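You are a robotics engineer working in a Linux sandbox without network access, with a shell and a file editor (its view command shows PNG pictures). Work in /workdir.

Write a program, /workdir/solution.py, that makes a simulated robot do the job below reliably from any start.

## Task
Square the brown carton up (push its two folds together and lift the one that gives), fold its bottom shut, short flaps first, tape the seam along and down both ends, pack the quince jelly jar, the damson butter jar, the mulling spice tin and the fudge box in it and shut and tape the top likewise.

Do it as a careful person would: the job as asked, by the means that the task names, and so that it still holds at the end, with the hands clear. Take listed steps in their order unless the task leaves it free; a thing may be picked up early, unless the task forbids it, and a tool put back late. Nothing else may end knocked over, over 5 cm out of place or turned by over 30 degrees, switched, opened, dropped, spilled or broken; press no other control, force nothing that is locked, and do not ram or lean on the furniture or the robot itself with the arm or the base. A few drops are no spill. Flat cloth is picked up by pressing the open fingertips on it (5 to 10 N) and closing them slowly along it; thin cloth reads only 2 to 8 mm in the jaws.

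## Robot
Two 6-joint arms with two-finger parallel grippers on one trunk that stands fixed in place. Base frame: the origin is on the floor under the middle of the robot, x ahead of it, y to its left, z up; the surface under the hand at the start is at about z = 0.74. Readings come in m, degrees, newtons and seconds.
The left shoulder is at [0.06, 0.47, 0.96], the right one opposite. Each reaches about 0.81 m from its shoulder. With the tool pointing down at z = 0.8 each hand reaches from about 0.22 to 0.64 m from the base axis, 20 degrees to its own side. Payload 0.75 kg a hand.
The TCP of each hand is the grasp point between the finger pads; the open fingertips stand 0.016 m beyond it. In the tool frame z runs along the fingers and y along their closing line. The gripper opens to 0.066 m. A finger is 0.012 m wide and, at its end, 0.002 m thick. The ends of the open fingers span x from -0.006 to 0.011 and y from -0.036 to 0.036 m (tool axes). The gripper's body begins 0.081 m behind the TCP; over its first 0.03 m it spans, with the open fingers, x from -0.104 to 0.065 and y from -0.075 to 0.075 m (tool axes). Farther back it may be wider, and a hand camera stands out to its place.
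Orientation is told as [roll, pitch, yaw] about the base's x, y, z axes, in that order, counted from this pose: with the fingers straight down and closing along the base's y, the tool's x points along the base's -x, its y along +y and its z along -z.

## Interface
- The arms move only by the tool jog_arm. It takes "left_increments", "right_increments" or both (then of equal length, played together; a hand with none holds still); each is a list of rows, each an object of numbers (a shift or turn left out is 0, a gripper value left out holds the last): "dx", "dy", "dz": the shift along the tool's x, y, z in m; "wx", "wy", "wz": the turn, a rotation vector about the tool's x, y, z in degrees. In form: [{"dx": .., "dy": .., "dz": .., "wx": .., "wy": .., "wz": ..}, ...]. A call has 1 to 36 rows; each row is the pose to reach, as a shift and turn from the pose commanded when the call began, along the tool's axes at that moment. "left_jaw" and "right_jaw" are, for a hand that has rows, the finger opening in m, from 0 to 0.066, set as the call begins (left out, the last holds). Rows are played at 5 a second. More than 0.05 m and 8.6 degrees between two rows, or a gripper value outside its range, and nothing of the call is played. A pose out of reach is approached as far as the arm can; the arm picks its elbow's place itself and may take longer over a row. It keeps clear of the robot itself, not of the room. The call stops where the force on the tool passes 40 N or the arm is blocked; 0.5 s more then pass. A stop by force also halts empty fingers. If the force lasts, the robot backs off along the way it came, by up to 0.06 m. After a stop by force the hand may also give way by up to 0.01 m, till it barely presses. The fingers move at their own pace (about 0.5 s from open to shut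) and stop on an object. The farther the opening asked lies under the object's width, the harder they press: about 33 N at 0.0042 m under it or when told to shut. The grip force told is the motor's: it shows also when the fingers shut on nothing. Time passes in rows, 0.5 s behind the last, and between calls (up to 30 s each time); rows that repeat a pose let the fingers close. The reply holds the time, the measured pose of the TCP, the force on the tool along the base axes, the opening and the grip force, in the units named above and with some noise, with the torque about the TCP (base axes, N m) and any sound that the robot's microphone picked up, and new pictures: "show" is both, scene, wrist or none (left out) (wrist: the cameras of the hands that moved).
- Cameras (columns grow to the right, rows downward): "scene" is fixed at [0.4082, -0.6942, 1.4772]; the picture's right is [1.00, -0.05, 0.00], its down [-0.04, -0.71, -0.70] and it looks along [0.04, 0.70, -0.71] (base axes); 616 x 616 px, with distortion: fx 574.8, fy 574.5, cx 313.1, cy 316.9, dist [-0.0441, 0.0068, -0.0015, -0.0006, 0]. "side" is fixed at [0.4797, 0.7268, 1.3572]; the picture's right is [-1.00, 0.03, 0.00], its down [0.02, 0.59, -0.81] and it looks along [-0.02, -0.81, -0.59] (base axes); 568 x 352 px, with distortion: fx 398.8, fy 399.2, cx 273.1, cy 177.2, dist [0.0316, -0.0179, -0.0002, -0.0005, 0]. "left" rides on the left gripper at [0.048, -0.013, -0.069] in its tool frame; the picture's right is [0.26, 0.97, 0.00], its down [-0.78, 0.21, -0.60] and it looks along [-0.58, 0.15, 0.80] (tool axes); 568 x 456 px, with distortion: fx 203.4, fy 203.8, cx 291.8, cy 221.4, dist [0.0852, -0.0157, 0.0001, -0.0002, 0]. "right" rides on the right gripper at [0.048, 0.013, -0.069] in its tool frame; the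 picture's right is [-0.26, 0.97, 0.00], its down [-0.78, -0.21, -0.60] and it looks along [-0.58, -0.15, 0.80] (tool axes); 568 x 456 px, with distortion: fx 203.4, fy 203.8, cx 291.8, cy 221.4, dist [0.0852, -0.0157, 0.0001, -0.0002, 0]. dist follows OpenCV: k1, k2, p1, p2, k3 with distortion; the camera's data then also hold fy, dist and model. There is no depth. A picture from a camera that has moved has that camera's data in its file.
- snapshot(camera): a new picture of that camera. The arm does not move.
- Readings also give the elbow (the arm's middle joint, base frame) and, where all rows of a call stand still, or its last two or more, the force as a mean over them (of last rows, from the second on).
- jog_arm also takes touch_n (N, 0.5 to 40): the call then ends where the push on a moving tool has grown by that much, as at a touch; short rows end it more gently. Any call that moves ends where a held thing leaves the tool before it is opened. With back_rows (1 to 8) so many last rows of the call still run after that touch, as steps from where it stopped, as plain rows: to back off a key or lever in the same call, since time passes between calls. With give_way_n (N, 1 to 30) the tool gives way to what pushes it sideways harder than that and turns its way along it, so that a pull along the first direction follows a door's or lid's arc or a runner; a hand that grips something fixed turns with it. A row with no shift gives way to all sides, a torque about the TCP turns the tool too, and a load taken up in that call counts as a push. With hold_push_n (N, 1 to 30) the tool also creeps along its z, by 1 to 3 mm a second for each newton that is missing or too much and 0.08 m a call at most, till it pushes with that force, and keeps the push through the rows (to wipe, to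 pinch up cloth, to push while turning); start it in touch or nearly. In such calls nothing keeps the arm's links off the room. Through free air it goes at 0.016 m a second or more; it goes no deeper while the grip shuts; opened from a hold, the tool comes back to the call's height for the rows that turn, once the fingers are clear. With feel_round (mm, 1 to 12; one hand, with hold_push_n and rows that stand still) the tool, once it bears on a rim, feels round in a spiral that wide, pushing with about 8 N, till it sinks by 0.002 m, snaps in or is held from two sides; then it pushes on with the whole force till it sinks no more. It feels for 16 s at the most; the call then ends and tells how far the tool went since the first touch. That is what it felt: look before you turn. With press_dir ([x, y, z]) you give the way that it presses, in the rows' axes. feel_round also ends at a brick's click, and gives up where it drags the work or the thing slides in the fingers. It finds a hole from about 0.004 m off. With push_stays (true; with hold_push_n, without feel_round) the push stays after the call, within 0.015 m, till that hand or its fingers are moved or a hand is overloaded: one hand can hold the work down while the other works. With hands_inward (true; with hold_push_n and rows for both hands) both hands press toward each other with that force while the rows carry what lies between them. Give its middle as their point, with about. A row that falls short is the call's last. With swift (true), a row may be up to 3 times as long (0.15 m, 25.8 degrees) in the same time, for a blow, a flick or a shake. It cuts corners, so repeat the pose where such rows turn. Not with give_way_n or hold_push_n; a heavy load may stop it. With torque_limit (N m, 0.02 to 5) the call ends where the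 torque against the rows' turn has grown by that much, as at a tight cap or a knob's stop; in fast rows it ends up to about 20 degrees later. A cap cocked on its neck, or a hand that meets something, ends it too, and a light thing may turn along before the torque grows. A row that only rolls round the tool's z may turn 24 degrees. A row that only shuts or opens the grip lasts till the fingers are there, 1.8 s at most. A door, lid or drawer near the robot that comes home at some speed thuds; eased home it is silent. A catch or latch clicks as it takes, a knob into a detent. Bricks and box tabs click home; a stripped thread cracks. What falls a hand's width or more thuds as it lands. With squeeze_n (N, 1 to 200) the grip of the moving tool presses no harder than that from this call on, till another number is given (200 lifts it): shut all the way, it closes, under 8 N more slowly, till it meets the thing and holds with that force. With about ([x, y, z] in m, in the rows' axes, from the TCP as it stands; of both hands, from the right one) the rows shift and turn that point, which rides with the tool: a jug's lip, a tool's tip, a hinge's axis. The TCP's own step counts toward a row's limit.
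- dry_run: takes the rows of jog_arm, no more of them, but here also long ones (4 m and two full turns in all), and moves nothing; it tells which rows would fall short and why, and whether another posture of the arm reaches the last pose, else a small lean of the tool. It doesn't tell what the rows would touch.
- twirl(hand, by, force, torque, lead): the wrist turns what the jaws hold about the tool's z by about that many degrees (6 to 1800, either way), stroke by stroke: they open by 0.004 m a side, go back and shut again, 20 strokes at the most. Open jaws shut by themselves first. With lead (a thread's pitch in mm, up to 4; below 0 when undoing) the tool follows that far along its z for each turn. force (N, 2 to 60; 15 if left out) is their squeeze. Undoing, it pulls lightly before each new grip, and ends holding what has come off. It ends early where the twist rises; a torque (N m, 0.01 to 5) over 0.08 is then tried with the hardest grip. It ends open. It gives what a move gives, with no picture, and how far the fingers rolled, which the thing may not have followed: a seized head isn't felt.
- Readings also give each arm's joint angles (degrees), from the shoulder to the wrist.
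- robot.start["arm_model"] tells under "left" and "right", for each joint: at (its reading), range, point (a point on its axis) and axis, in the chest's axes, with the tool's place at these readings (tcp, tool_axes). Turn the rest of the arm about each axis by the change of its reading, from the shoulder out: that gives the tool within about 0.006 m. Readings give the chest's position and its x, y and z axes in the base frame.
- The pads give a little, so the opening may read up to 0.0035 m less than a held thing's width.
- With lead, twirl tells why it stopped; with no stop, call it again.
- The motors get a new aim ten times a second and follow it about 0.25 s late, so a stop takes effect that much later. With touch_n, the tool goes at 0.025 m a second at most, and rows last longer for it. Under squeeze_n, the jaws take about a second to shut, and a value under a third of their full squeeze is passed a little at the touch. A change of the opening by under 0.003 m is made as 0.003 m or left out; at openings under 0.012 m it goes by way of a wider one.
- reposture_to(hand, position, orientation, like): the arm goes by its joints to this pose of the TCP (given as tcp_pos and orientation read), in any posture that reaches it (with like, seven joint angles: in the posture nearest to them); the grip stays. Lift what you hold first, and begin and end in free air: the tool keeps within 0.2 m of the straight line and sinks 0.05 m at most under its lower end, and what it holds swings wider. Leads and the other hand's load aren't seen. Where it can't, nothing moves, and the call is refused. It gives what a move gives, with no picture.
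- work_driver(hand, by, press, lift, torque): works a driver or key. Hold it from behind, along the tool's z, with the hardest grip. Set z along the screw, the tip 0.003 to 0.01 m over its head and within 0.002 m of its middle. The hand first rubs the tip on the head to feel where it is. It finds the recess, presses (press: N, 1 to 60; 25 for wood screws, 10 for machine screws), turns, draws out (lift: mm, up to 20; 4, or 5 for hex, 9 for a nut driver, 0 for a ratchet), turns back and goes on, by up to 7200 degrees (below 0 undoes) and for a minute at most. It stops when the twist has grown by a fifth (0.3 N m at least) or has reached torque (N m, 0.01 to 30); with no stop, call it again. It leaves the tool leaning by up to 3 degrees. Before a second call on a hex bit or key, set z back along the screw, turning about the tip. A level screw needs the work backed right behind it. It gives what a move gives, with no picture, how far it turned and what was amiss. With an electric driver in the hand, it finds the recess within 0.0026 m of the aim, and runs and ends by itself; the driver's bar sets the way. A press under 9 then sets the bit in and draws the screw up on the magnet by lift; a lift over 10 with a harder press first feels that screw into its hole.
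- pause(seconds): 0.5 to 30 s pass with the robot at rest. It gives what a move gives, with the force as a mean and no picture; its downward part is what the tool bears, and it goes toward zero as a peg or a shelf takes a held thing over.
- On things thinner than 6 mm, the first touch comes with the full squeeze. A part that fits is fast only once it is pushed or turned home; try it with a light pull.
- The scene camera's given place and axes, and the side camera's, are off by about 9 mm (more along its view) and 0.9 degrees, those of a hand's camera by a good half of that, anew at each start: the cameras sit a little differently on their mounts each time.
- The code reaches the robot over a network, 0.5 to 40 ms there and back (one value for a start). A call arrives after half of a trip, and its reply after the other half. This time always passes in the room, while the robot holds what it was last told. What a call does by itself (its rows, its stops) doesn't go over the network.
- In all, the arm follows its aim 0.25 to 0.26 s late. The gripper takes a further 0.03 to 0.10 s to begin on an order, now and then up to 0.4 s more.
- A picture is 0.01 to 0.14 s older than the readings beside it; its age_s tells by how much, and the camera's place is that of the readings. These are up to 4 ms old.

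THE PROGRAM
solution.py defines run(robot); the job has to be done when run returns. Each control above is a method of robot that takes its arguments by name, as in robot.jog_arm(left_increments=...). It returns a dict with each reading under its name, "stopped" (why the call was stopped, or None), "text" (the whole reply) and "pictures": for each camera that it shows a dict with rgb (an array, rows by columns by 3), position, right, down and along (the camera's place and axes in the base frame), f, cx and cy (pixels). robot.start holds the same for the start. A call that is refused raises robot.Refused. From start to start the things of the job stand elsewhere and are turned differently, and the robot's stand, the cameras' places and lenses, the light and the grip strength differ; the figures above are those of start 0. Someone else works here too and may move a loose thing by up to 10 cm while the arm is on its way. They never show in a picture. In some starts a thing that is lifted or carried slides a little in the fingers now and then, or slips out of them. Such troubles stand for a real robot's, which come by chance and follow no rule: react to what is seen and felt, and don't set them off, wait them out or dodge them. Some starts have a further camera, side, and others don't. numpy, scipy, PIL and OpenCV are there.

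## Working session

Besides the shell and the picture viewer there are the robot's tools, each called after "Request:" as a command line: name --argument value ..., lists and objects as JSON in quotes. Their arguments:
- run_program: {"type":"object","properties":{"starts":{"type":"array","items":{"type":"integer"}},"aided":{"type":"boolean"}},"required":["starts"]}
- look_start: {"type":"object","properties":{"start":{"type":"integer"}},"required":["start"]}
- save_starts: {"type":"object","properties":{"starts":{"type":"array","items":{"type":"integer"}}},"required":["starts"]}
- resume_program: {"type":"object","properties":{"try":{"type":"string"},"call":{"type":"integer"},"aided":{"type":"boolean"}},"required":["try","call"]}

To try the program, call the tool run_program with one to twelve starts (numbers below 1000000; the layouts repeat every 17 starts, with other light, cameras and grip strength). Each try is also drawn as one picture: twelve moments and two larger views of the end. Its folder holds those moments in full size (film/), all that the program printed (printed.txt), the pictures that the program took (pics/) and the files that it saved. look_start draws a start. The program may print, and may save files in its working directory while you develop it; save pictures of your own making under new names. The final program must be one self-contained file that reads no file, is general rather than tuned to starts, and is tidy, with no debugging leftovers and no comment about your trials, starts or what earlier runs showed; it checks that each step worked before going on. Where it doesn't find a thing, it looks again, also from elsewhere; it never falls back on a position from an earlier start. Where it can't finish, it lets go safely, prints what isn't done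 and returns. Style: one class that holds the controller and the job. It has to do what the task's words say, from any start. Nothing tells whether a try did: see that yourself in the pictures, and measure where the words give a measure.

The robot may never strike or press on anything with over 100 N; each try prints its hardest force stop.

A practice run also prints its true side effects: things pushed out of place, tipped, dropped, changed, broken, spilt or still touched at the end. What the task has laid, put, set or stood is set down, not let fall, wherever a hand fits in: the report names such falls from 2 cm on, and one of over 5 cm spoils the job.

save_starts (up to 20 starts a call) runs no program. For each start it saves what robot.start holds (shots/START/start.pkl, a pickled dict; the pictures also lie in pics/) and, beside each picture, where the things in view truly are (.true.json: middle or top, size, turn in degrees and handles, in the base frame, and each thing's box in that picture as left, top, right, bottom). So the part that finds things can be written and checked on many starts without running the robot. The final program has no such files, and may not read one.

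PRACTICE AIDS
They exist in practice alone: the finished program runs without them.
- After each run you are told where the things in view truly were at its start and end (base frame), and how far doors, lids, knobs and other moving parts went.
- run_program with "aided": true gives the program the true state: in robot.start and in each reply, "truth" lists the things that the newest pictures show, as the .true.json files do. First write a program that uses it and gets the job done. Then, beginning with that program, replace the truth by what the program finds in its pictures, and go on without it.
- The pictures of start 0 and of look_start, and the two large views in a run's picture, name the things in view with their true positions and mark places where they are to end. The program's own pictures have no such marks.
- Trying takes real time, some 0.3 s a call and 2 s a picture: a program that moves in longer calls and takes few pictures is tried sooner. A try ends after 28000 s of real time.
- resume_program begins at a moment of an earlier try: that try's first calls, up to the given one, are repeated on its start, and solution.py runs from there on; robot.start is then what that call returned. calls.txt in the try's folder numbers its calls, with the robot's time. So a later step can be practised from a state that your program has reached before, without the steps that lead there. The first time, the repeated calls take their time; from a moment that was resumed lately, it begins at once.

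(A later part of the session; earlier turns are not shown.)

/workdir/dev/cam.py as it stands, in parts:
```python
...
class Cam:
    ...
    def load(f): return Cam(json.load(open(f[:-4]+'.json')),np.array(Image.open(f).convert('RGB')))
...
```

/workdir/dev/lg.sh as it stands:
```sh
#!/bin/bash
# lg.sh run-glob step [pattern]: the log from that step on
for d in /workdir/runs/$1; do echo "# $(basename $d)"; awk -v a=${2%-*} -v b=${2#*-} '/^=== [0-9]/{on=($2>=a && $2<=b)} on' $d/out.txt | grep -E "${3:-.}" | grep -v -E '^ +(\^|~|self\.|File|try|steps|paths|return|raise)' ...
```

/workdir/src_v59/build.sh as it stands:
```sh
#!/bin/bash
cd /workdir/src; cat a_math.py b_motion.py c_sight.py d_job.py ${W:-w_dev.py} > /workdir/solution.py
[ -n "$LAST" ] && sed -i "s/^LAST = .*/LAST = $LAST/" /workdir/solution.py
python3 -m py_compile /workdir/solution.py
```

View /tmp/m.png

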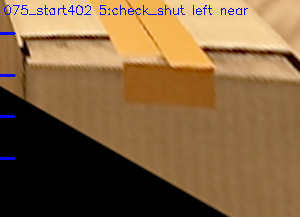

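```bash
cd /workdir/dev; for s in 400 404 406; do W=170 ./lg.sh "074_start$s" 5 "near_wall|cut_tape|seat" | tail -n +4 | head -14 | sed -E 's/\([0-9,-]+\) A-?[0-9]+ t90 sk-?[0-9]+( [FLNR][0-9]+)*//'; done; grep -h "grasp_force" ../runs/074_start40[0-9]/calls.txt | head -2; python3 - <<'E'
import pickle,glob
for d in sorted(glob.glob('/workdir/runs/074*')):
    L=pickle.load(open(d+'/log.pkl','rb'))
    print(d[-3:],[l['L']['right_grasp_force'] for l in L if l.get('at',[''])[0]=='press_near_wall'][:1],end=' ')
E
```

```text
[170] tape_near_wall:1512 |r e=[1 0 0] F=[5 -13 -5] w=22 roller[-137 -6 -2]/[-2 12 3] l59 k-4
 seat#20 [1. -1. -1. -1. 8. -1.] roller[-137 -6 -2]/[-8 -2 -1] l59 k-4
[172] press_near_wall:1533 |r e=[2 0 0] F=[-1 2 2] w=22 roller[-126 9 -4]/[-8 -3 0] l64 k0
[173] press_near_wall:1535 |r e=[-8 3 3] F=[-10 16 -7] w=22 HEARD rip roller[-123 9 -10]/[-3 1 6] l61 k0
[174] tape_near_wall:1519 |r e=[-8 3 3] F=[-11 17 -8] w=22 roller[-122 7 -10]/[-2 3 5] l61 k-1
[175] tape_near_wall:1519 |r e=[-7 4 2] F=[-8 2 1] w=22 HEARD rip roller[-123 6 -20]/[-1 4 7] l60 k-2
[176] tape_near_wall:1519 |r e=[-7 3 2] F=[-6 3 2] w=22 roller[-123 6 -29]/[0 3 8] l60 k-2
[177] tape_near_wall:1519 |r e=[-7 3 1] F=[-7 2 3] w=22 roller[-123 5 -36]/[0 4 7] l60 k-2
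[178] tape_near_wall:1519 |r e=[-7 3 2] F=[-7 3 2] w=22 HEARD rip roller[-122 7 -44]/[-1 3 7] l60 k-1
[179] cut_tape:1544 |r e=[-3 1 -1] F=[-6 5 -12] w=22 roller[-122 5 -45]/[1 2 7] l46 k-3
[180] cut_tape:1544 |r e=[-4 1 -1] F=[-6 4 -14] w=22 HEARD snap roller[-123 3 -44]/[2 3 7] l38 k-2
[171] tape_near_wall:1512 |r e=[1 0 1] F=[6 -12 -5] w=22 roller[-149 -6 -12]/[10 12 15] l54 k-5
 seat#20 [4. 0. -0. -0. 9. -1.] roller[-149 -6 -12]/[-1 -1 2] l54 k-5
[173] press_near_wall:1533 |r e=[1 2 0] F=[-1 0 1] w=22 roller[-136 7 -5]/[0 -1 2] l62 k1
[174] press_near_wall:1535 |r e=[-5 1 2] F=[-8 15 -7] w=22 roller[-125 2 -12]/[4 5 9] l60 k-1
[175] press_near_wall:1535 |r e=[-6 1 3] F=[-10 15 -8] w=22 roller[-125 1 -16]/[8 7 12] l58 k-1
[176] press_near_wall:1535 |r e=[-7 2 2] F=[-10 14 -7] w=22 roller[-125 2 -20]/[11 7 16] l56 k-2
[177] press_near_wall:1535 |r e=[-9 2 3] F=[-12 16 -8] w=23 HEARD rip roller[-124 2 -23]/[13 7 18] l55 k-2
[178] tape_near_wall:1519 |r e=[-9 3 2] F=[-12 15 -7] w=23 roller[-125 2 -27]/[15 8 21] l54 k-3
[179] tape_near_wall:1519 |r e=[-9 4 2] F=[-6 1 2] w=23 roller[-126 2 -35]/[17 9 22] l54 k-4
[180] tape_near_wall:1519 |r e=[-8 3 2] F=[-6 2 2] w=23 HEARD rip roller[-125 1 -43]/[17 10 21] l54 k-4
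[181] tape_near_wall:1519 |r e=[-9 4 2] F=[-6 -1 2] w=23 roller[-124 0 -49]/[15 11 20] l55 k-4
[182] tape_near_wall:1519 |r e=[-8 3 2] F=[-4 3 2] w=23 roller[-125 -1 -59]/[17 10 21] l54 k-4
[183] tape_near_wall:1519 |r e=[-8 3 1] F=[-6 2 2] w=23 roller[-126 0 -67]/[17 10 21] l54 k-4
[184] tape_near_wall:1519 |r e=[-8 3 1] F=[-6 3 2] w=23 roller[-125 -1 -75]/[17 11 21] l54 k-5
[171] tape_near_wall:1512 |r e=[1 0 1] F=[6 -13 -5] w=22 roller[-140 -8 1]/[1 13 1] l60 k-2
 seat#20 [-1. 0. -2. -0. 3. 0.] roller[-140 -8 1]/[-2 1 1] l60 k-2
[173] press_near_wall:1533 |r e=[1 0 2] F=[0 1 1] w=22 roller[-134 4 -3]/[-1 1 1] l63 k1
[174] press_near_wall:1535 |r e=[-5 2 2] F=[-11 16 -7] w=22 roller[-124 6 -8]/[2 2 5] l62 k0
[175] press_near_wall:1535 |r e=[-6 3 2] F=[-12 16 -7] w=23 roller[-124 2 -15]/[7 7 11] l59 k-2
[176] press_near_wall:1535 |r e=[-6 3 3] F=[-12 15 -7] w=23 roller[-124 1 -20]/[11 8 16] l57 k-3
[177] press_near_wall:1535 |r e=[-7 3 3] F=[-11 15 -7] w=24 HEARD rip roller[-123 0 -25]/[15 9 21] l55 k-3
[178] tape_near_wall:1519 |r e=[-8 3 2] F=[-12 15 -6] w=24 roller[-125 1 -27]/[16 10 21] l55 k-3
[179] tape_near_wall:1519 |r e=[-8 3 3] F=[-7 3 3] w=24 roller[-125 2 -34]/[17 10 22] l54 k-4
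[180] tape_near_wall:1519 |r e=[-8 4 3] F=[-7 2 3] w=24 HEARD rip roller[-125 3 -42]/[17 9 23] l54 k-4
[181] tape_near_wall:1519 |r e=[-8 4 3] F=[-6 3 2] w=24 roller[-125 1 -50]/[17 11 23] l54 k-4
[182] tape_near_wall:1519 |r e=[-7 4 3] F=[-6 2 2] w=24 roller[-123 2 -57]/[16 10 21] l55 k-4
[183] tape_near_wall:1519 |r e=[-7 4 3] F=[-6 2 2] w=24 roller[-124 1 -66]/[17 9 22] l54 k-4
[184] tape_near_wall:1519 |r e=[-7 3 2] F=[-6 2 2] w=24 roller[-124 0 -74]/[17 10 22] l54 k-4
400 [31.4] 401 [32.3] 402 [31.8] 403 [31.1] 404 [29.8] 405 [26.0] 406 [24.0] 407 [20.9] 408 [26.1] 409 [31.0] 410 [] 411 [24.2] 
```

```bash
cd /workdir/dev; for s in 401 402; do W=170 ./lg.sh "074_start$s" 16 "near_wall|cut_tape|seat" | tail -n +3 | head -11 | sed -E 's/ t90 sk-?[0-9]+( [FLNR][0-9]+)*//'; done; sed -n 76,135p /workdir/src/a_math.py; grep -n -A16 "^def plan_view\|^def tints\|^def warmth\|^def project\|^def prepare" /workdir/src/a_eyes.py
```

```text
 seat#65 [4. 0. 5. -1. 5. -9.] roller[49 -6 12]/[8 12 -3] l9 k3
[463] tape_near_wall:1512(384,-160,792) A-34 |r e=[2 -1 1] F=[4 -14 -2] w=20 roller[-149 -4 -9]/[10 10 11] l56 k0
 seat#66 [4. 1. 4. -2. 6. -7.] roller[-149 -4 -9]/[4 8 3] l56 k0
[465] press_near_wall:1533(384,-160,792) A-34 |r e=[1 1 2] F=[4 -6 0] w=20 roller[-138 -1 -7]/[2 8 4] l63 k2
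[466] press_near_wall:1535(384,-160,792) A-34 |r e=[-1 1 3] F=[-5 17 -10] w=20 roller[-123 -3 -8]/[5 10 7] l62 k1
[467] press_near_wall:1535(384,-160,792) A-34 |r e=[-2 1 3] F=[-6 16 -10] w=20 roller[-122 -6 -15]/[10 13 13] l60 k0
[468] press_near_wall:1535(384,-160,792) A-34 |r e=[-3 1 4] F=[-6 16 -10] w=20 roller[-122 -7 -19]/[14 14 18] l58 k-2
[469] press_near_wall:1535(384,-160,792) A-34 |r e=[-3 2 4] F=[-7 17 -11] w=20 roller[-125 -32 -21]/[20 40 19] l57 k-17
[470] press_near_wall:1535(384,-160,792) A-34 |r e=[-7 4 4] F=[-9 17 -10] w=20 roller[-126 -31 -24]/[22 40 21] l55 k-16
[471] tape_near_wall:1519(384,-160,792) A-34 |r e=[-8 4 4] F=[-10 17 -10] w=20 roller[-126 -31 -24]/[22 40 20] l55 k-16
[472] tape_near_wall:1525(384,-160,792) A-34 |r e=[0 0 2] F=[5 -14 -1] w=20 roller[-156 -33 -23]/[22 39 21] l57 k-16
 seat#70 [8. 0. 2. 2. -0. -6.] roller[58 -2 12]/[5 11 -5] l12 k1
[509] tape_near_wall:1512(388,-156,792) A-33 |r e=[0 0 0] F=[4 -16 -4] w=22 roller[-158 -10 -9]/[18 16 11] l54 k-3
 seat#71 [10. 2. 1. 1. 1. -3.] roller[-158 -10 -9]/[12 14 2] l54 k-3
[511] press_near_wall:1533(388,-156,792) A-33 |r e=[0 1 1] F=[3 -10 -3] w=22 roller[-149 -6 -8]/[12 12 5] l60 k-1
[512] press_near_wall:1535(388,-156,792) A-33 |r e=[0 0 3] F=[-4 17 -9] w=22 roller[-127 -7 -5]/[11 12 5] l61 k-1
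[513] press_near_wall:1535(388,-156,792) A-33 |r e=[0 1 2] F=[-5 17 -8] w=22 roller[-121 -7 -6]/[11 13 5] l61 k-2
[514] press_near_wall:1535(388,-156,792) A-33 |r e=[-2 1 3] F=[-5 15 -10] w=22 roller[-122 -7 -11]/[15 14 9] l59 k-2
[515] press_near_wall:1535(388,-156,792) A-33 |r e=[-3 2 3] F=[-7 18 -7] w=22 roller[-122 -9 -16]/[19 16 13] l57 k-3
[516] press_near_wall:1535(388,-156,792) A-33 |r e=[-4 3 3] F=[-6 17 -9] w=22 roller[-122 -10 -19]/[21 18 16] l56 k-3
[517] tape_near_wall:1519(388,-156,792) A-33 |r e=[-4 3 3] F=[-7 18 -8] w=22 roller[-122 -12 -21]/[23 20 17] l55 k-4
[518] tape_near_wall:1525(388,-156,792) A-33 |r e=[0 -1 -1] F=[5 -16 -3] w=22 roller[-156 -15 -20]/[22 21 16] l57 k-4


def rot_z(angle):
    return np.array([[cos(angle), -sin(angle), 0], [sin(angle), cos(angle), 0], [0, 0, 1]])


def from_rotvec(turn):
    return Rotation.from_rotvec(turn, degrees=True).as_matrix()


def to_rotvec(axes):
    return Rotation.from_matrix(axes).as_rotvec(degrees=True)


def aim(azimuth, tilt, spin=0):
    """Tool axes with the fingers tilted from straight down toward an azimuth, spun about themselves."""
    return rot_z(azimuth) @ rot_y(180 - tilt) @ rot_z(spin)


def lean(azimuth, tilt, axes):
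    """The tool axes with the fingertips swung toward an azimuth."""
    return rot_z(azimuth) @ rot_y(-tilt) @ rot_z(-azimuth) @ axes


def raised(pose, height):
    return pose[0] + vec(0, 0, height), pose[1]


def sweep(first, last, step=10):
    return np.linspace(first, last, int(np.ceil(abs(last - first) / step)) + 1)


def arm_chain(hand, joints):
    """The elbow, the wrist, the fingertip pose and the six joint axes."""
    q = joints * JOINT_SIGN[hand]
    waist = rot_z(q[0])
    elbow = SHOULDER[hand] + waist @ rot_y(q[1]) @ vec(ELBOW_OFFSET, 0, UPPER_ARM)
    forearm = waist @ rot_y(q[1] + q[2])
    wrist = elbow + FOREARM * forearm[:, 2]
    rolled = forearm @ rot_z(q[3])
    tool = rolled @ rot_y(q[4]) @ rot_z(q[5])
    axes = np.array([vec(0, 0, 1), waist[:, 1], waist[:, 1], forearm[:, 2], rolled[:, 1], tool[:, 2]])
    return elbow, wrist, (wrist + WRIST_TO_TIP * tool[:, 2], tool), axes * JOINT_SIGN[hand][:, None]


def forward(hand, joints):
    return arm_chain(hand, joints)[2]


def corrected(hand, joints, errors, pose):
    """A pose that rides with the tool, after the joints have turned on by the errors."""
    before, after = forward(hand, joints), forward(hand, joints + errors)
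    turn = after[1] @ before[1].T
    return after[0] + turn @ (pose[0] - before[0]), turn @ pose[1]


def inverse(hand, pose, near=None):
    """Joint angles for a pose, nearest to `near` or else with the wrist bent down; None out of reach."""
    wrist = pose[0] - WRIST_TO_TIP * pose[1][:, 2] - SHOULDER[hand]
    out, reach = np.hypot(wrist[0], wrist[1]), np.linalg.norm(wrist)
24:def project(view, camera, points):
25-    """Pixels and depths of points for a camera given as (place, axes)."""
26-    local = (points - camera[0]) @ camera[1]
27-    return local[..., :2] / np.maximum(local[..., 2:], 0.01) * view['focal'] + view['middle'], local[..., 2]
28-
29-
30-def hidden(points, eye, plates):
31-    """Which points lie behind one of the plates."""
32-    first, second = plates[:, 1] - plates[:, 0], plates[:, 3] - plates[:, 0]
33-    normal = unit(np.cross(first, second))
34-    rays = points - eye
35-    slope = rays @ normal.T
36-    part = np.sum((plates[:, 0] - eye) * normal, axis=1) / np.where(np.abs(slope) < 1e-9, 1e-9, slope)
37-    hit = eye + part[..., None] * rays[:, None] - plates[:, 0]
38-    inside = np.ones(part.shape, bool)
39-    for edge in (first, second):
40-        inside &= np.abs(np.sum(hit * edge, axis=2) / np.sum(edge ** 2, axis=1) - 0.5) < 0.5
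--
44:def warmth(rgb):
45-    """Hue (0 is red, 1 yellow) and saturation of warm colours."""
46-    red, green, blue = np.moveaxis(rgb, -1, 0)
47-    return (green - blue + 2) / np.maximum(red - blue + 4, 1), (red - blue) / (red + 8)
48-
49-
50-def exposure_gain(picture):
51-    """The factor that brings a dark camera's view of the table to the usual brightness."""
52-    rgb = cv2.blur(picture['rgb'].astype(np.float32), (3, 3))
53-    hue, saturation = warmth(rgb)
54-    wood = (np.abs(hue - 0.57) < 0.22) & (saturation > 0.27) & (rgb[..., 0] > 24)
55-    return float(np.clip(120 / np.percentile(rgb[wood][:, 2], 75), 1, 2)) if wood.mean() > 0.02 else 1.0
56-
57-
58:def prepare(picture, gain, fixed):
59-    """A picture without distortion, with maps of brightness, hue, saturation, card colour and what is not robot.
60-
61-    Card turns pale yellow where it is overexposed, and the fixed cameras see the arms' lit faces.
62-    """
63-    focal, middle = vec(picture['f'], picture.get('fy', picture['f'])), vec(picture['cx'], picture['cy'])
64-    lens = np.array([[focal[0], 0, middle[0]], [0, focal[1], middle[1]], [0, 0, 1]])
65-    rgb = cv2.undistort(np.ascontiguousarray(picture['rgb']), lens, np.array(picture.get('dist', np.zeros(5)), float))
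66-    rgb = cv2.GaussianBlur(np.minimum(gain * rgb.astype(np.float32), 255), (0, 0), 0.7)
67-    soft = cv2.GaussianBlur(rgb, (0, 0), 1.0)
68-    red, (hue, saturation) = soft[..., 0], warmth(soft)
69-    wood = (np.abs(hue - 0.55) < 0.25) & (saturation > 0.15) & (red > 90)
70-    card = (hue > 0.35) & ((hue < 0.79) | (red > 246)) & (saturation > 0.27 - 0.13 * above(red, 190, 56)) & (red > 24)
71-    grey = max(100, np.median(soft[card][:, 2])) if fixed and card.any() else 100
72-    robot = ((red < grey) & (saturation < 0.3) & (saturation > -0.7)) | (red < 24)
73-    robot = cv2.dilate(cv2.morphologyEx(robot.astype(np.uint8), cv2.MORPH_OPEN, np.ones((7, 7))), np.ones((7, 7)))
74-    shades = np.log(rgb + 14) @ np.float32([[0.33, 1, 1], [0.34, -2, 0], [0.33, 1, -1]])
--
194:def plan_view(view, camera, middle, reach, cell):
195-    """The picture as seen from straight above, for things at the height of `middle`; rows run along y."""
196-    steps = np.arange(-round(reach / cell), round(reach / cell) + 1) * cell
197-    pixels, depth = project(view, camera, middle + np.dstack([*np.meshgrid(steps, steps), np.zeros((len(steps),) * 2)]))
198-    pixels = np.where(depth[..., None] > 0.03, pixels, -9).astype(np.float32)
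199-    return [cv2.remap(image, pixels, None, cv2.INTER_LINEAR) for image in (view['rgb'], view['maps'][..., 4])]
200-
201-
202-def above(value, least, span):
203-    return np.clip((value - least) / span, 0, 1)
204-
205-
206:def tints(rgb, wood):
207-    """How much each pixel is of each of the things' colours, from 0 to 1, given the table's hue and saturation."""
208-    (red, green, blue), (hue, saturation) = np.moveaxis(rgb, -1, 0), warmth(rgb)
209-    yellower, deeper, glare = hue - wood[0], saturation - wood[1], above(rgb.min(axis=-1), 205, 25)
210-    return {'red': above(0.38, hue, 0.12) * above(saturation, 0.15, 0.15) * above(red, 25, 20),
211-            'gold': np.maximum(above(yellower + 0.6 * deeper, 0.05, 0.08) * above(yellower, -0.01, 0.04)
212-                               * above(1.25, hue, 0.2) * above(saturation, 0.1, 0.12), 0.7 * glare),
213-            'steel': np.maximum(above(-deeper, 0.05, 0.08) * above(red - green, -6, 10) * above(red, 50, 30), glare),
214-            'blue': above(blue - red, 15, 25) * above(blue - green, 5, 20),
215-            'white': above(rgb.min(axis=-1) / (rgb.max(axis=-1) + 8), 0.65, 0.15) * above(red, 90, 50), None: 0 * red}
216-
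217-
218-def edge_field(image, floor):
219-    """The edges' directions as doubled angles, of length 1 where they are much stronger than the floor."""
220-    down, right = (np.atleast_3d(slope) for slope in np.gradient(image, axis=(0, 1)))
221-    power = np.sum(right ** 2 + down ** 2, axis=2, keepdims=True) + floor ** 2
222-    return np.dstack([np.sum(right ** 2 - down ** 2, axis=2), np.sum(2 * right * down, axis=2)]) / power
```

```bash
cd /workdir/src; wc -l *.py; cat build.sh; ls ../runs | tail -15
```

```text
   262 a_eyes.py
   169 a_math.py
   192 b_motion.py
   322 c_sight.py
   857 d_job.py
     4 ed.py
   125 fake2.py
    14 t1.py
    11 t2.py
    24 unused.py
   230 w_dev.py
    31 wrap.py
    26 x_flip.py
    36 x_pop.py
    19 x_sh.py
    58 x_tape.py
    16 z_final.py
  2396 total
#!/bin/bash
cd /workdir/src; cat a_math.py a_eyes.py b_motion.py c_sight.py d_job.py ${W:-w_dev.py} > /workdir/solution.py
[ -n "$LAST" ] && sed -i "s/^LAST = .*/LAST = $LAST/" /workdir/solution.py
python3 -m py_compile /workdir/solution.py
072_start347
073_start210
074_start400
074_start401
074_start402
074_start403
074_start404
074_start405
074_start406
074_start407
074_start408
074_start409
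074_start410
074_start411
075_start402
```

```bash
cd /workdir/src; sed -n 1,420p d_job.py
```

```text
    # ---------------------------------------------------------------- places on the carton

    def flat(self, along, across, height):
        """A point by the lying carton: along its tube and to the left of the panel that lies on the table."""
        return vec(*self.centre, 0) + rot_z(self.turn) @ vec(along, across, height)

    @property
    def opening(self):
        """The angle by which the lying carton's side walls have risen."""
        return 90 + self.skew if self.skew > -80 else 2

    def at(self, a, b, h):
        return vec(*self.centre, self.rim) + rot_z(self.turn) @ vec(a, b, h)

    def on_flap(self, side, angle, radius, along=0.0):
        """A point on the outside of a flap that is folded in by the angle."""
        hinge, drop = (0.108, 0.004) if side in (FAR, NEAR) else (0.0735, 0.0)
        return self.at(*rot_z(90 * side) @ vec(hinge - radius * sin(angle) + 0.002 * cos(angle), along,
                                               radius * cos(angle) + 0.002 * sin(angle) - drop))

    def lookout(self, hand):
        """A pose clear of the work from which the hand's camera sees the standing carton."""
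        side = 1 if hand == 'left' else -1
        axes = aim(-55 * side, 42)
        return vec(*self.centre, self.rim) - 0.27 * axes[:, 2], axes

    # ---------------------------------------------------------------- the job

    def attempt(self, action):
        """Runs an action and tells whether it went through."""
        try:
            action()
        except RuntimeError as trouble:
            print('Trying again, as', trouble)
            return False
        return True

    def retry(self, action, recover, tries=3):
        """Runs an action; after trouble it recovers and begins again."""
        for _ in range(tries - 1):
            if self.attempt(action):
                return
            recover()
        action()

    def back_off(self, hand):
        """Takes a hand straight up from the work; it opens first unless it holds something."""
        if not self.held[hand]:
            self.grip(hand, OPEN, squeeze_n=200)
        pose = self.pose(hand)
        self.move(**{hand: raised(pose, np.clip(0.96 - pose[0][2], 0.02, 0.14))})

    def way_off(self, hand):
        """A hand's way off the standing carton: back along its fingers and up over the flaps."""
        point, axes = self.pose(hand)
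        point = point - 0.02 * axes[:, 2]
        return [(point, axes), (vec(*point[:2], max(point[2], self.rim + 0.11)), axes)]

    def stand_back(self):
        """Takes both hands off the standing carton and finds it afresh."""
        self.move(**self.both(self.way_off))
        self.move(**self.both(self.lookout), swing=True)
        self.find_carton(shift=0.02, turn=8, shear=2)

    def survey(self):
        first = [self.view_of(name, self.robot.start['pictures'][name]) for name in self.cameras]
        self.move(left=(vec(0.34, 0.14, 1.04), aim(0, 14)), right=(vec(0.34, -0.4, 1.04), aim(0, 14)), swing=True)
        for hand in HANDS:
            self.repose(hand, self.goal[hand])
        second = self.shoot(*CAMERAS)
        for hand in HANDS:
            self.calibrate_mount([view for view in first + second if view['name'] == hand])
        self.centre = vec(0.42, -0.14)
        if not (self.see_carton(0.015, 4, 0.5, first, search=True)
                and self.see_carton(0.004, 1, 0.5, second, still=True)):
            self.find_carton(shift=0.02, shear=0.5)
        self.move(left=(self.flat(-0.06, 0.32, 1.02), aim(0, 18)), right=(self.flat(-0.02, -0.38, 1.02), aim(0, 20)))
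        self.look_twice(lambda: self.see_goods([view for view in first + second if view['name'] != 'right']), 'goods')
        self.look_twice(lambda: self.see_gun(self.flat(0.05, -0.39, 0)[:2], 0.2), 'tape gun')
        ahead = self.centre[0]
        self.bottom_place = vec(max(0.36, ahead - 0.085), -0.108), -22
        self.turning_x = max(0.335, ahead - 0.1)
        self.top_place = vec(max(0.385, ahead - 0.08), -0.13), -31

    def room_to_goods(self):
        return min((place - self.centre) @ rot_z(self.turn)[:2, 1] for place, _ in self.goods.values()) - 0.113

    def centre_carton(self):
        """Drags the flat carton to where both hands have room beside it."""
        least = 0.15 + 0.263 - (self.centre - self.gun[0][:2]) @ rot_z(self.turn)[:2, 1]
        most = self.room_to_goods() - 0.2
        way = vec(np.clip(0.42 - self.centre[0], -0.05, 0.02),
                  np.clip(-0.14 - self.centre[1], least, most) if least < most else (least + most) / 2, 0)
        if np.linalg.norm(way) < 0.015:
            return
        point, axes = self.flat(0, -0.075, TABLE + 0.012), aim(self.turn + 90, 15)
        self.move(right=(point + vec(0, 0, 0.08), axes), right_jaw=OPEN, swing=True)
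        self.move(right=(point + vec(0, 0, 0.014), axes))
        self.feel({'right': vec(0, 0, -0.004)}, 10)
        pressed = self.goal['right'][0] - vec(0, 0, 0.003)
        self.move(right=[(pressed, axes), (pressed + 1.1 * way + 0.008 * unit(way), axes)], step=0.01)
        self.move(right=(self.goal['right'][0] + vec(0, -0.1, 0.2), axes))
        self.centre = self.centre + way[:2]
        self.find_carton(shear=0.5)

    def leave_flat_carton(self):
        self.back_off('right')
        self.find_carton(shift=0.02, shear=0.5)

    def square_up(self):
        crease_heights = (0.0015, 0.001), (0.0003, 0.002), (0.003, 0.0), (0.001, -0.001), (0.002, 0.003)
        for number, heights in enumerate(crease_heights):
            if self.opening < 8:
                self.retry(self.centre_carton, self.leave_flat_carton)
            if not self.attempt(lambda: self.push_folds(*heights) and self.raise_walls()):
                point, axes = self.pose('right')
                self.move(right=(point + rot_z(self.turn) @ vec(0, -0.08, 0.03), axes), step=0.015)
            self.move(left=raised(self.goal['left'], 0.1), right=raised(self.goal['right'], 0.1))
            self.move(left=(self.flat(-0.06, 0.15, 1.04), aim(self.turn - 60, 30)), swing=True,
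                      right=(self.flat(-0.1, -0.22, 1.04), aim(self.turn + 50, 30)))
            self.find_carton(shift=0.015, shear=8)
            if self.opening > (55 if number < 2 else 40):
                return
        raise RuntimeError('the carton does not open')

    def push_folds(self, left_height, right_height):
        """Pokes both folds at the height of their creases and lifts the right one; tells whether it gave."""
        _, inward, up = rot_z(self.turn).T
        left_axes, right_axes = aim(self.turn - 85, 35, -90), aim(self.turn + 90, 29)

        def beside(height):
            right_fold = -0.131 - 2 * HALF_WIDE * cos(self.opening)
            return {'left': (self.flat(-0.025, 0.126, TABLE + height), left_axes),
                    'right': (self.flat(-0.025, right_fold, TABLE + height + 0.005), right_axes)}

        self.move(**beside(0.08), left_jaw=0.0, right_jaw=0.0, swing=True)
        self.find_carton(shift=0.004, turn=1.5, shear=0.5 if self.opening < 8 else 2)
        self.move(**beside(0.016))
        if not self.feel({hand: -0.004 * up for hand in HANDS}, 14):
            raise RuntimeError('the table is not where it was seen')
        left, right = (self.pose(hand)[0] for hand in HANDS)
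        right = right + right_height * up + max(0, 2 * HALF_WIDE * sin(self.opening) - 0.01) * up
        left = left + left_height * up
        self.move(left=(left, left_axes), right=(right, right_axes))
        self.move(left=(left - 0.018 * inward, left_axes), right=(right + 0.012 * inward, right_axes), step=0.01)
        if self.lag('left')[2] > 0.003:
            self.move(left=raised(self.goal['left'], 0.001 - self.lag('left')[2]))
        for _ in range(12):
            self.move(right=(self.goal['right'][0] + 0.006 * inward, right_axes))
            press = -self.lag('right') @ inward
            slid = (self.pose('right')[0] - right) @ inward > 0.03 + press
            force = np.linalg.norm(self.reading['right_wrist_force'])
            if slid or press > (0.022 if self.opening < 8 else 0.005) or force > 30:
                break
        if slid:
            self.move(right=(self.goal['right'][0] - 0.03 * inward, right_axes))
            return False
        if self.opening >= 8:
            return True
        start, (was_left, was_right) = self.goal['right'][0], (self.pose(hand)[0] for hand in HANDS)
        arc = [(start + 0.35 * (sin(angle) * up + (1 - cos(angle)) * inward), right_axes) for angle in sweep(0, 12, 1)]
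        self.move(right=arc)
        closer = np.linalg.norm(was_left - was_right) - np.linalg.norm(self.pose('left')[0] - self.pose('right')[0])
        if closer > 0.007 and self.pose('left')[0][2] < was_left[2] + 0.002:
            return True
        self.move(right=arc[::-2] + [(start - 0.04 * inward, right_axes)])
        self.move(left=(left + 0.004 * up, left_axes))
        return False

    def raise_walls(self):
        """Swings the right fold over the left hand's fingertips, bending the creases past square."""
        turn, along, (_, inward, up) = self.turn, rot_z(self.turn)[:2, 0], rot_z(self.turn).T
        stop, fold = self.goal['left'][0], self.pose('right')[0] - 0.006 * self.pose('right')[1][:, 0]
        start = np.degrees(np.arcsin((fold[2] - self.pose('left')[0][2]) / (2 * HALF_WIDE)))
        hinge = fold + 0.152 * (cos(start) * inward - sin(start) * up)
        away = np.clip(0.24 - self.room_to_goods(), 0, 0.07)

        def shift(angle):
            return -away * np.clip((angle - 70) / 12, 0, 1) * inward

        def right_pose(angle):
            """The fingers lean over the rising fold and cover it like a roof, so that it cannot ride up."""
            axes = aim(turn + 90, np.interp(angle, (30, 50, 78, 105, 125), (29, 22, -14, -14, 8)))
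            radius = np.interp(angle, (30, 50, 72, 88), (0.144, 0.147, 0.147, 0.15))
            depth = np.interp(angle, (72, 88), (0, 0.01))
            corner = hinge + shift(angle) + radius * (sin(angle) * up - cos(angle) * inward)
            return corner + axes @ vec(0.006 + 0.3 * depth, 0, depth), axes

        def left_pose(angle):
            height = np.interp(angle, (30, 60, 75, 90, 105, 135), (0, 0.003, 0.02, 0.045, 0.05, 0.045))
            out = np.interp(angle, (30, 60), (0, 0.005)) - height * cos(angle) / sin(angle)
            return (stop + shift(angle) + height * up + out * inward,
                    aim(turn - 85, np.interp(angle, (75, 100), (35, 62)), np.interp(angle, (70, 86), (-90, 0))))

        def spring_back(angle):
            """Notes where the tube will lie when it is let go from this angle."""
            self.centre = (hinge + shift(angle) + HALF_LONG * inward)[:2] + (self.centre - hinge[:2]) @ along * along
            self.skew = max(angle - 68, 3) - 90

        for angles in (sweep(start, 70, 4)[1:], sweep(70, 86, 1.05)[1:], sweep(86, 116, 3.5)[1:]):
            self.move(right=[right_pose(angle) for angle in angles], left=[left_pose(angle) for angle in angles])
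            if self.lag('right') @ inward < -0.02:
                raise RuntimeError('the walls do not rise')
            spring_back(angles[-1])
        for angle in (121, 125, 129, 133, 137):
            self.move(right=right_pose(angle), left=left_pose(angle))
            if self.lag('right') @ (up - inward) > 0.009:
                break
        spring_back(133)
        angles, axes = sweep(angle - 10, 88), right_pose(125)[1]
        back = [(right_pose(angle)[0], axes) for angle in angles]
        self.move(right=back + [(back[-1][0] - 0.105 * inward + 0.003 * up, axes)],
                  left=[left_pose(max(angle, 110)) for angle in angles])

    def on_roof(self, along, tilt, height):
        """The right hand's pose with the fingers round the lying tube's upper wall."""
        return (self.flat(along, -2 * HALF_WIDE * cos(self.opening) + 0.01,
                          TABLE + 0.005 + 2 * HALF_WIDE * sin(self.opening) + height), aim(self.turn, tilt, -90))

    def lift_tube(self):
        self.move(right=self.on_roof(-0.15, 50, 0.1), right_jaw=OPEN, swing=True)
        self.find_carton(shift=0.004, turn=1.5, shear=2)
        self.move(right=[self.on_roof(-0.145, 56, 0.012), self.on_roof(-0.1, 60, 0.012)], step=0.02)
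        self.centre[0] = max(self.centre[0], 0.375)
        self.move(right=[self.on_roof(-0.06, 70, 0.012), self.on_roof(-0.033, 85, 0.008)], step=0.016)
        self.take('right', 'carton', 0.001, 0.008)
        self.move(right=raised(self.goal['right'], 0.98 - self.goal['right'][0][2]))

    def leave_tube(self):
        """Draws the open fingers out of the lying tube and looks for it again."""
        self.release('right', OPEN)
        height = max(0.012, self.pose('right')[0][2] - self.on_roof(0, 0, 0)[0][2])
        self.move(right=[self.on_roof(-0.1, 60, height), self.on_roof(-0.145, 56, height),
                         self.on_roof(-0.15, 50, 0.12)])
        self.find_carton(shift=0.02, turn=8, shear=8)

    def stand_up(self):
        """Pinches the upper wall, stands the tube bottom up and shears it square."""
        self.retry(self.lift_tube, self.leave_tube)
        pitched = self.turn + 90
        self.centre, self.turn = self.bottom_place
        self.rim = RIM_UPSIDE_DOWN

        def hanging(azimuth, height):
            return self.at(0, 0, height) + rot_z(azimuth) @ vec(0, -HALF_WIDE, 0), aim(azimuth, 0)

        self.move(right=[(vec(0.45, -0.17, 0.99), aim(pitched, 0)), hanging(pitched + 25, 0.05),
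                         hanging(180 + self.turn, 0.028)],
                  left=[(self.at(-0.2, 0.14, 0.15), aim(self.turn - 15, 35)),
                        (self.at(-0.22, -0.01, 0.13), aim(self.turn, 50))], swing=True)
        self.move(right=hanging(180 + self.turn, -0.003), step=0.006, squeeze_n=6)
        self.feel({'right': vec(0, 0, -0.005)}, 10)
        self.move(right=raised(self.pose('right'), -0.004), squeeze_n=200)
        self.skew = -self.skew
        self.centre = self.at(-HALF_WIDE * sin(self.skew), HALF_WIDE * (1 - cos(self.skew)), 0)[:2]
        self.find_carton(shear=7)
        self.shear_square()
        self.release('right', 0.05)
        axes = aim(180 + self.turn, 0)
        self.move(right=[(self.at(0, 0.07, 0.04), lean(self.turn + 90, 8, axes)),
                         (self.at(0, 0.06, 0.1), lean(self.turn + 90, 18, axes)),
                         (self.at(0.02, 0, 0.14), lean(self.turn + 90, 15, aim(self.turn + 130, 0)))])

    def shear_square(self):
        """Pushes the near flap's end while the right hand holds the left wall, a little past square."""
        for depth in (-0.092, -0.078):
            axes = aim(self.turn, 50)
            self.centre = self.at(HALF_WIDE * sin(self.skew), HALF_WIDE * (cos(self.skew) - 1), 0)[:2]
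            self.move(left=[(self.at(-0.2, -0.035, 0.07), axes), (self.at(-0.19, -0.035, 0.015), axes),
                            (self.at(-0.15, -0.035, 0.015), axes)], left_jaw=0.0)
            self.move(left=(self.at(depth, -0.035, 0.015), axes), step=0.012)
            self.move(left=(self.at(-0.135, -0.035, 0.015), axes), step=0.006)
            self.move(left=[(self.at(-0.16, -0.035, 0.015), axes), (self.at(-0.19, -0.02, 0.08), axes)], left_jaw=0.04)
            self.skew = 5
            self.expect(NEAR, 0, 5)
            self.find_carton(shift=0.008, shear=6)
            if self.skew < 9:
                return

    def shut_flaps(self):
        def fold_all():
            self.find_carton(shift=0.008, shear=5)
            if self.flaps[RIGHT] < 25:  # once folded, the right flap keeps the short ones down
                self.fold_short_flaps()
            self.fold_left_flap()
            self.fold_right_flap()
            self.hold_seam()

        self.retry(fold_all, self.leave_flaps, 4)

    def leave_flaps(self):
        """Turns a pinched left flap back out of the short flaps' way, and takes both hands off."""
        if self.held['left']:
            self.move(left=[self.pinch(angle) for angle in sweep(20, -25, 8)])
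            self.release('left', 0.04)
            self.move(left=[self.pinch(-15, 0.06), self.pinch(-10, 0.085, 0.03)])
            self.flaps[LEFT] = -5
        self.move(**self.both(self.way_off))
        self.flaps[:], self.flap_doubt[:] = np.clip(self.flaps, (45, -30, 45, -30), (60, 30, 60, 30)), 20

    def fold_short_flaps(self):
        """Folds the far flap, which braces the tube, then the near one; the right hand's fingers end on both."""
        upright, left_axes = aim(self.turn, 0, -90), aim(self.turn, 50)

        def far(angle):
            """The sloping back of a finger bears on the flap's edge, which hardly pushes the carton."""
            axes = aim(self.turn, np.interp(angle, (65, 104), (40, 0)), -90)
            depth = np.interp(angle, (0, 55, 65), (0.035, 0.022, 0))
            edge = self.on_flap(FAR, angle, np.interp(angle, (55, 65), (FLAP, 0.052)))
            return edge + axes @ vec(0, -0.036 - 0.466 * depth, depth), axes

        def near(angle):
            return self.on_flap(NEAR, angle, np.interp(angle, (60, 100), (0.054, 0.045))), left_axes

        start = min(self.flaps[FAR], 40) - 12
        self.move(right=raised(far(start), 0.04), right_jaw=OPEN,
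                  left=(self.at(-0.19, 0.03, 0.06), left_axes), left_jaw=0.04, swing=True)
        self.find_carton(shift=0.004, turn=2)
        self.move(right=[far(angle) for angle in sweep(start, 104, 7)] + [(self.at(0.0785, 0, -0.021), upright)],
                  left=(self.at(-0.135, 0, -0.01), left_axes), step=0.02)
        self.move(left=[near(angle) for angle in sweep(min(self.flaps[NEAR], 40) - 20, 103)], step=0.02)
        self.move(right=[(self.at(*place), upright) for place in ((0.086, 0, 0), (0.086, 0, 0.07))])
        self.expect(FAR, 50, 12)
        self.expect(NEAR, 100, 6)
        self.see_carton(shear=4)
        upright = aim(self.turn, 0, -90)
        self.move(right=(self.at(0.04, -0.012, 0.062), upright))
        inside_right_flap = (0.019, -0.013, 0.034), (0.005, -0.013, 0.005), (0.003, -0.014, -0.012)
        aside = (0.002, -0.028, -0.02), (0.001, -0.028, -0.025)
        self.move(right=[(self.at(*place), upright) for place in inside_right_flap + aside], step=0.012)
        self.move(left=(self.at(-0.17, 0, 0.06), left_axes))
        self.expect(FAR, 100, 8)

    def pinch(self, angle, back=0.0, height=0.0):
        """The left hand's pose on the near end of the left flap."""
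        return (self.on_flap(LEFT, angle, 0.054, 0.08 + back) + vec(0, 0, height),
                from_rotvec(rot_z(self.turn)[:, 0] * angle) @ aim(self.turn, 80))

    def push(self, hand, angle):
        """A hand's pose on the outside of the long flap on its side; it comes from below one that hangs out."""
        side = 1 if hand == 'left' else -1
        axes = aim(-80, 70) if hand == 'left' else aim(max(self.turn + 90, 68), 55)
        if angle < -30:
            b, h = (np.interp(angle, (-60, -30), ends) for ends in ((0.17, 0.105), (0, 0.03)))
            return self.at(-0.04, side * b, h), axes
        radius = np.interp(angle, (-30, 30, 90), (0.05, 0.056, 0.046))
        return self.on_flap(LEFT if side > 0 else RIGHT, angle, radius, 0.05 if side > 0 else -0.04), axes

    def on_left_flap(self, angle):
        return self.pinch(angle, 0, -0.005) if self.held['left'] else self.push('left', angle)

    def fold_left_flap(self):
        """Folds it far enough to keep the short flaps down."""
        for first, last in ((self.meet_left_flap(), 40), (46, 72)):
            self.move(left=[self.on_left_flap(angle) for angle in sweep(first, last, 6)])
            if np.linalg.norm(self.lag('left')) > (0.018 if last == 40 else 0.03):
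                raise RuntimeError('a short flap is in the way')
        for side, angle, doubt in ((FAR, 80, 10), (NEAR, 80, 10), (LEFT, 64, 8)):
            self.expect(side, angle, doubt)

    def meet_left_flap(self):
        """The empty carton's flap is pinched, as a push would shove the carton away; gives the angle to go on from."""
        if self.rim == RIM_UPRIGHT:
            start = max(self.flaps[LEFT] - 30, -60)
            self.move(left=[(self.at(-0.12, 0.16, 0.11), aim(-60, 45)), raised(self.push('left', start), 0.08)],
                      left_jaw=0.02, swing=True)
            self.see_carton(0.005, 2)
            return start
        self.move(left=self.pinch(self.flaps[LEFT], 0.085, 0.01), left_jaw=0.05, swing=True)
        self.see_carton(0.008, 4)
        self.move(left=[self.pinch(self.flaps[LEFT], 0.06), self.pinch(self.flaps[LEFT])])
        self.take('left', 'left flap', 0.001, 0.008)
        return self.flaps[LEFT]

    def fold_right_flap(self):
        """Pushes it over while the left hand holds the left one, and then holds it near the far end."""
        start = max(self.flaps[RIGHT] - 30, -60)
        point, axes = self.push('right', start)
        self.move(right=(self.at(0.0, -0.035, 0.11), lean(self.turn + 90, 15, aim(self.turn, 0, -90))), swing=True)
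        self.move(right=[(self.at(-0.02, -0.15, 0.11), aim(max(self.turn + 90, 72), 35)),
                         (point + rot_z(self.turn) @ vec(0, -0.02, 0), axes)])
        self.see_carton(0.008, 4)
        self.expect(RIGHT, 90, 3)
        self.move(right=[self.push('right', angle) for angle in sweep(start, 95)])
        self.move(right=[(self.at(0.045, -0.032, h), axes) for h in (-0.004, -0.012)], right_jaw=0.03)

    def hold_seam(self):
        """Presses both long flaps down with the left hand's open fingers, one on each."""
        axes = aim(self.turn, 50)

        def push(angle):
            finger = self.on_flap(LEFT, angle, np.interp(angle, (50, 90), (0.055, 0.04)), 0.02)
            return finger - rot_z(self.turn) @ vec(0, 0.034, 0), axes

        if self.held['left']:
            self.held['left'] = None
            self.move(left=self.pinch(55), left_jaw=0.014, hold=1)
            self.move(left=[self.pinch(45, 0.07), self.pinch(30, 0.09, 0.05)])
        else:
            self.move(left=[self.push('left', 40), raised(self.push('left', 0), 0.06)])
        self.move(left=(self.at(-0.13, 0.03, 0.11), axes), left_jaw=OPEN, swing=True)
        for side, angle, doubt in ((FAR, 92, 3), (NEAR, 92, 3), (LEFT, 30, 15)):
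            self.expect(side, angle, doubt)
        self.see_carton(0.008, 4)
        start = self.flaps[LEFT] - 15
        self.move(left=[raised(push(start), 0.04)] + [push(angle) for angle in sweep(start, 90)]
                  + [(self.at(-0.02, 0, -0.035), axes)], step=0.02)
        self.move(right=(self.at(0.05, -0.07, 0.07), self.goal['right'][1]))
        self.move(right=self.lookout('right'), swing=True)
        self.check_shut()

    def check_shut(self):
        """Looks for a long flap that stands open, and then measures the shut carton."""
        views = self.shoot(*CAMERAS)
        self.flaps[:], self.flap_doubt[:] = 91, (1, 25, 1, 25)
        self.see_carton(0.008, 4, 2, views, search=True)
        if min(self.flaps[LEFT], self.flaps[RIGHT]) < 60:
            raise RuntimeError('a long flap stands open')
        self.flaps[:], self.flap_doubt[:] = 91, 1
```

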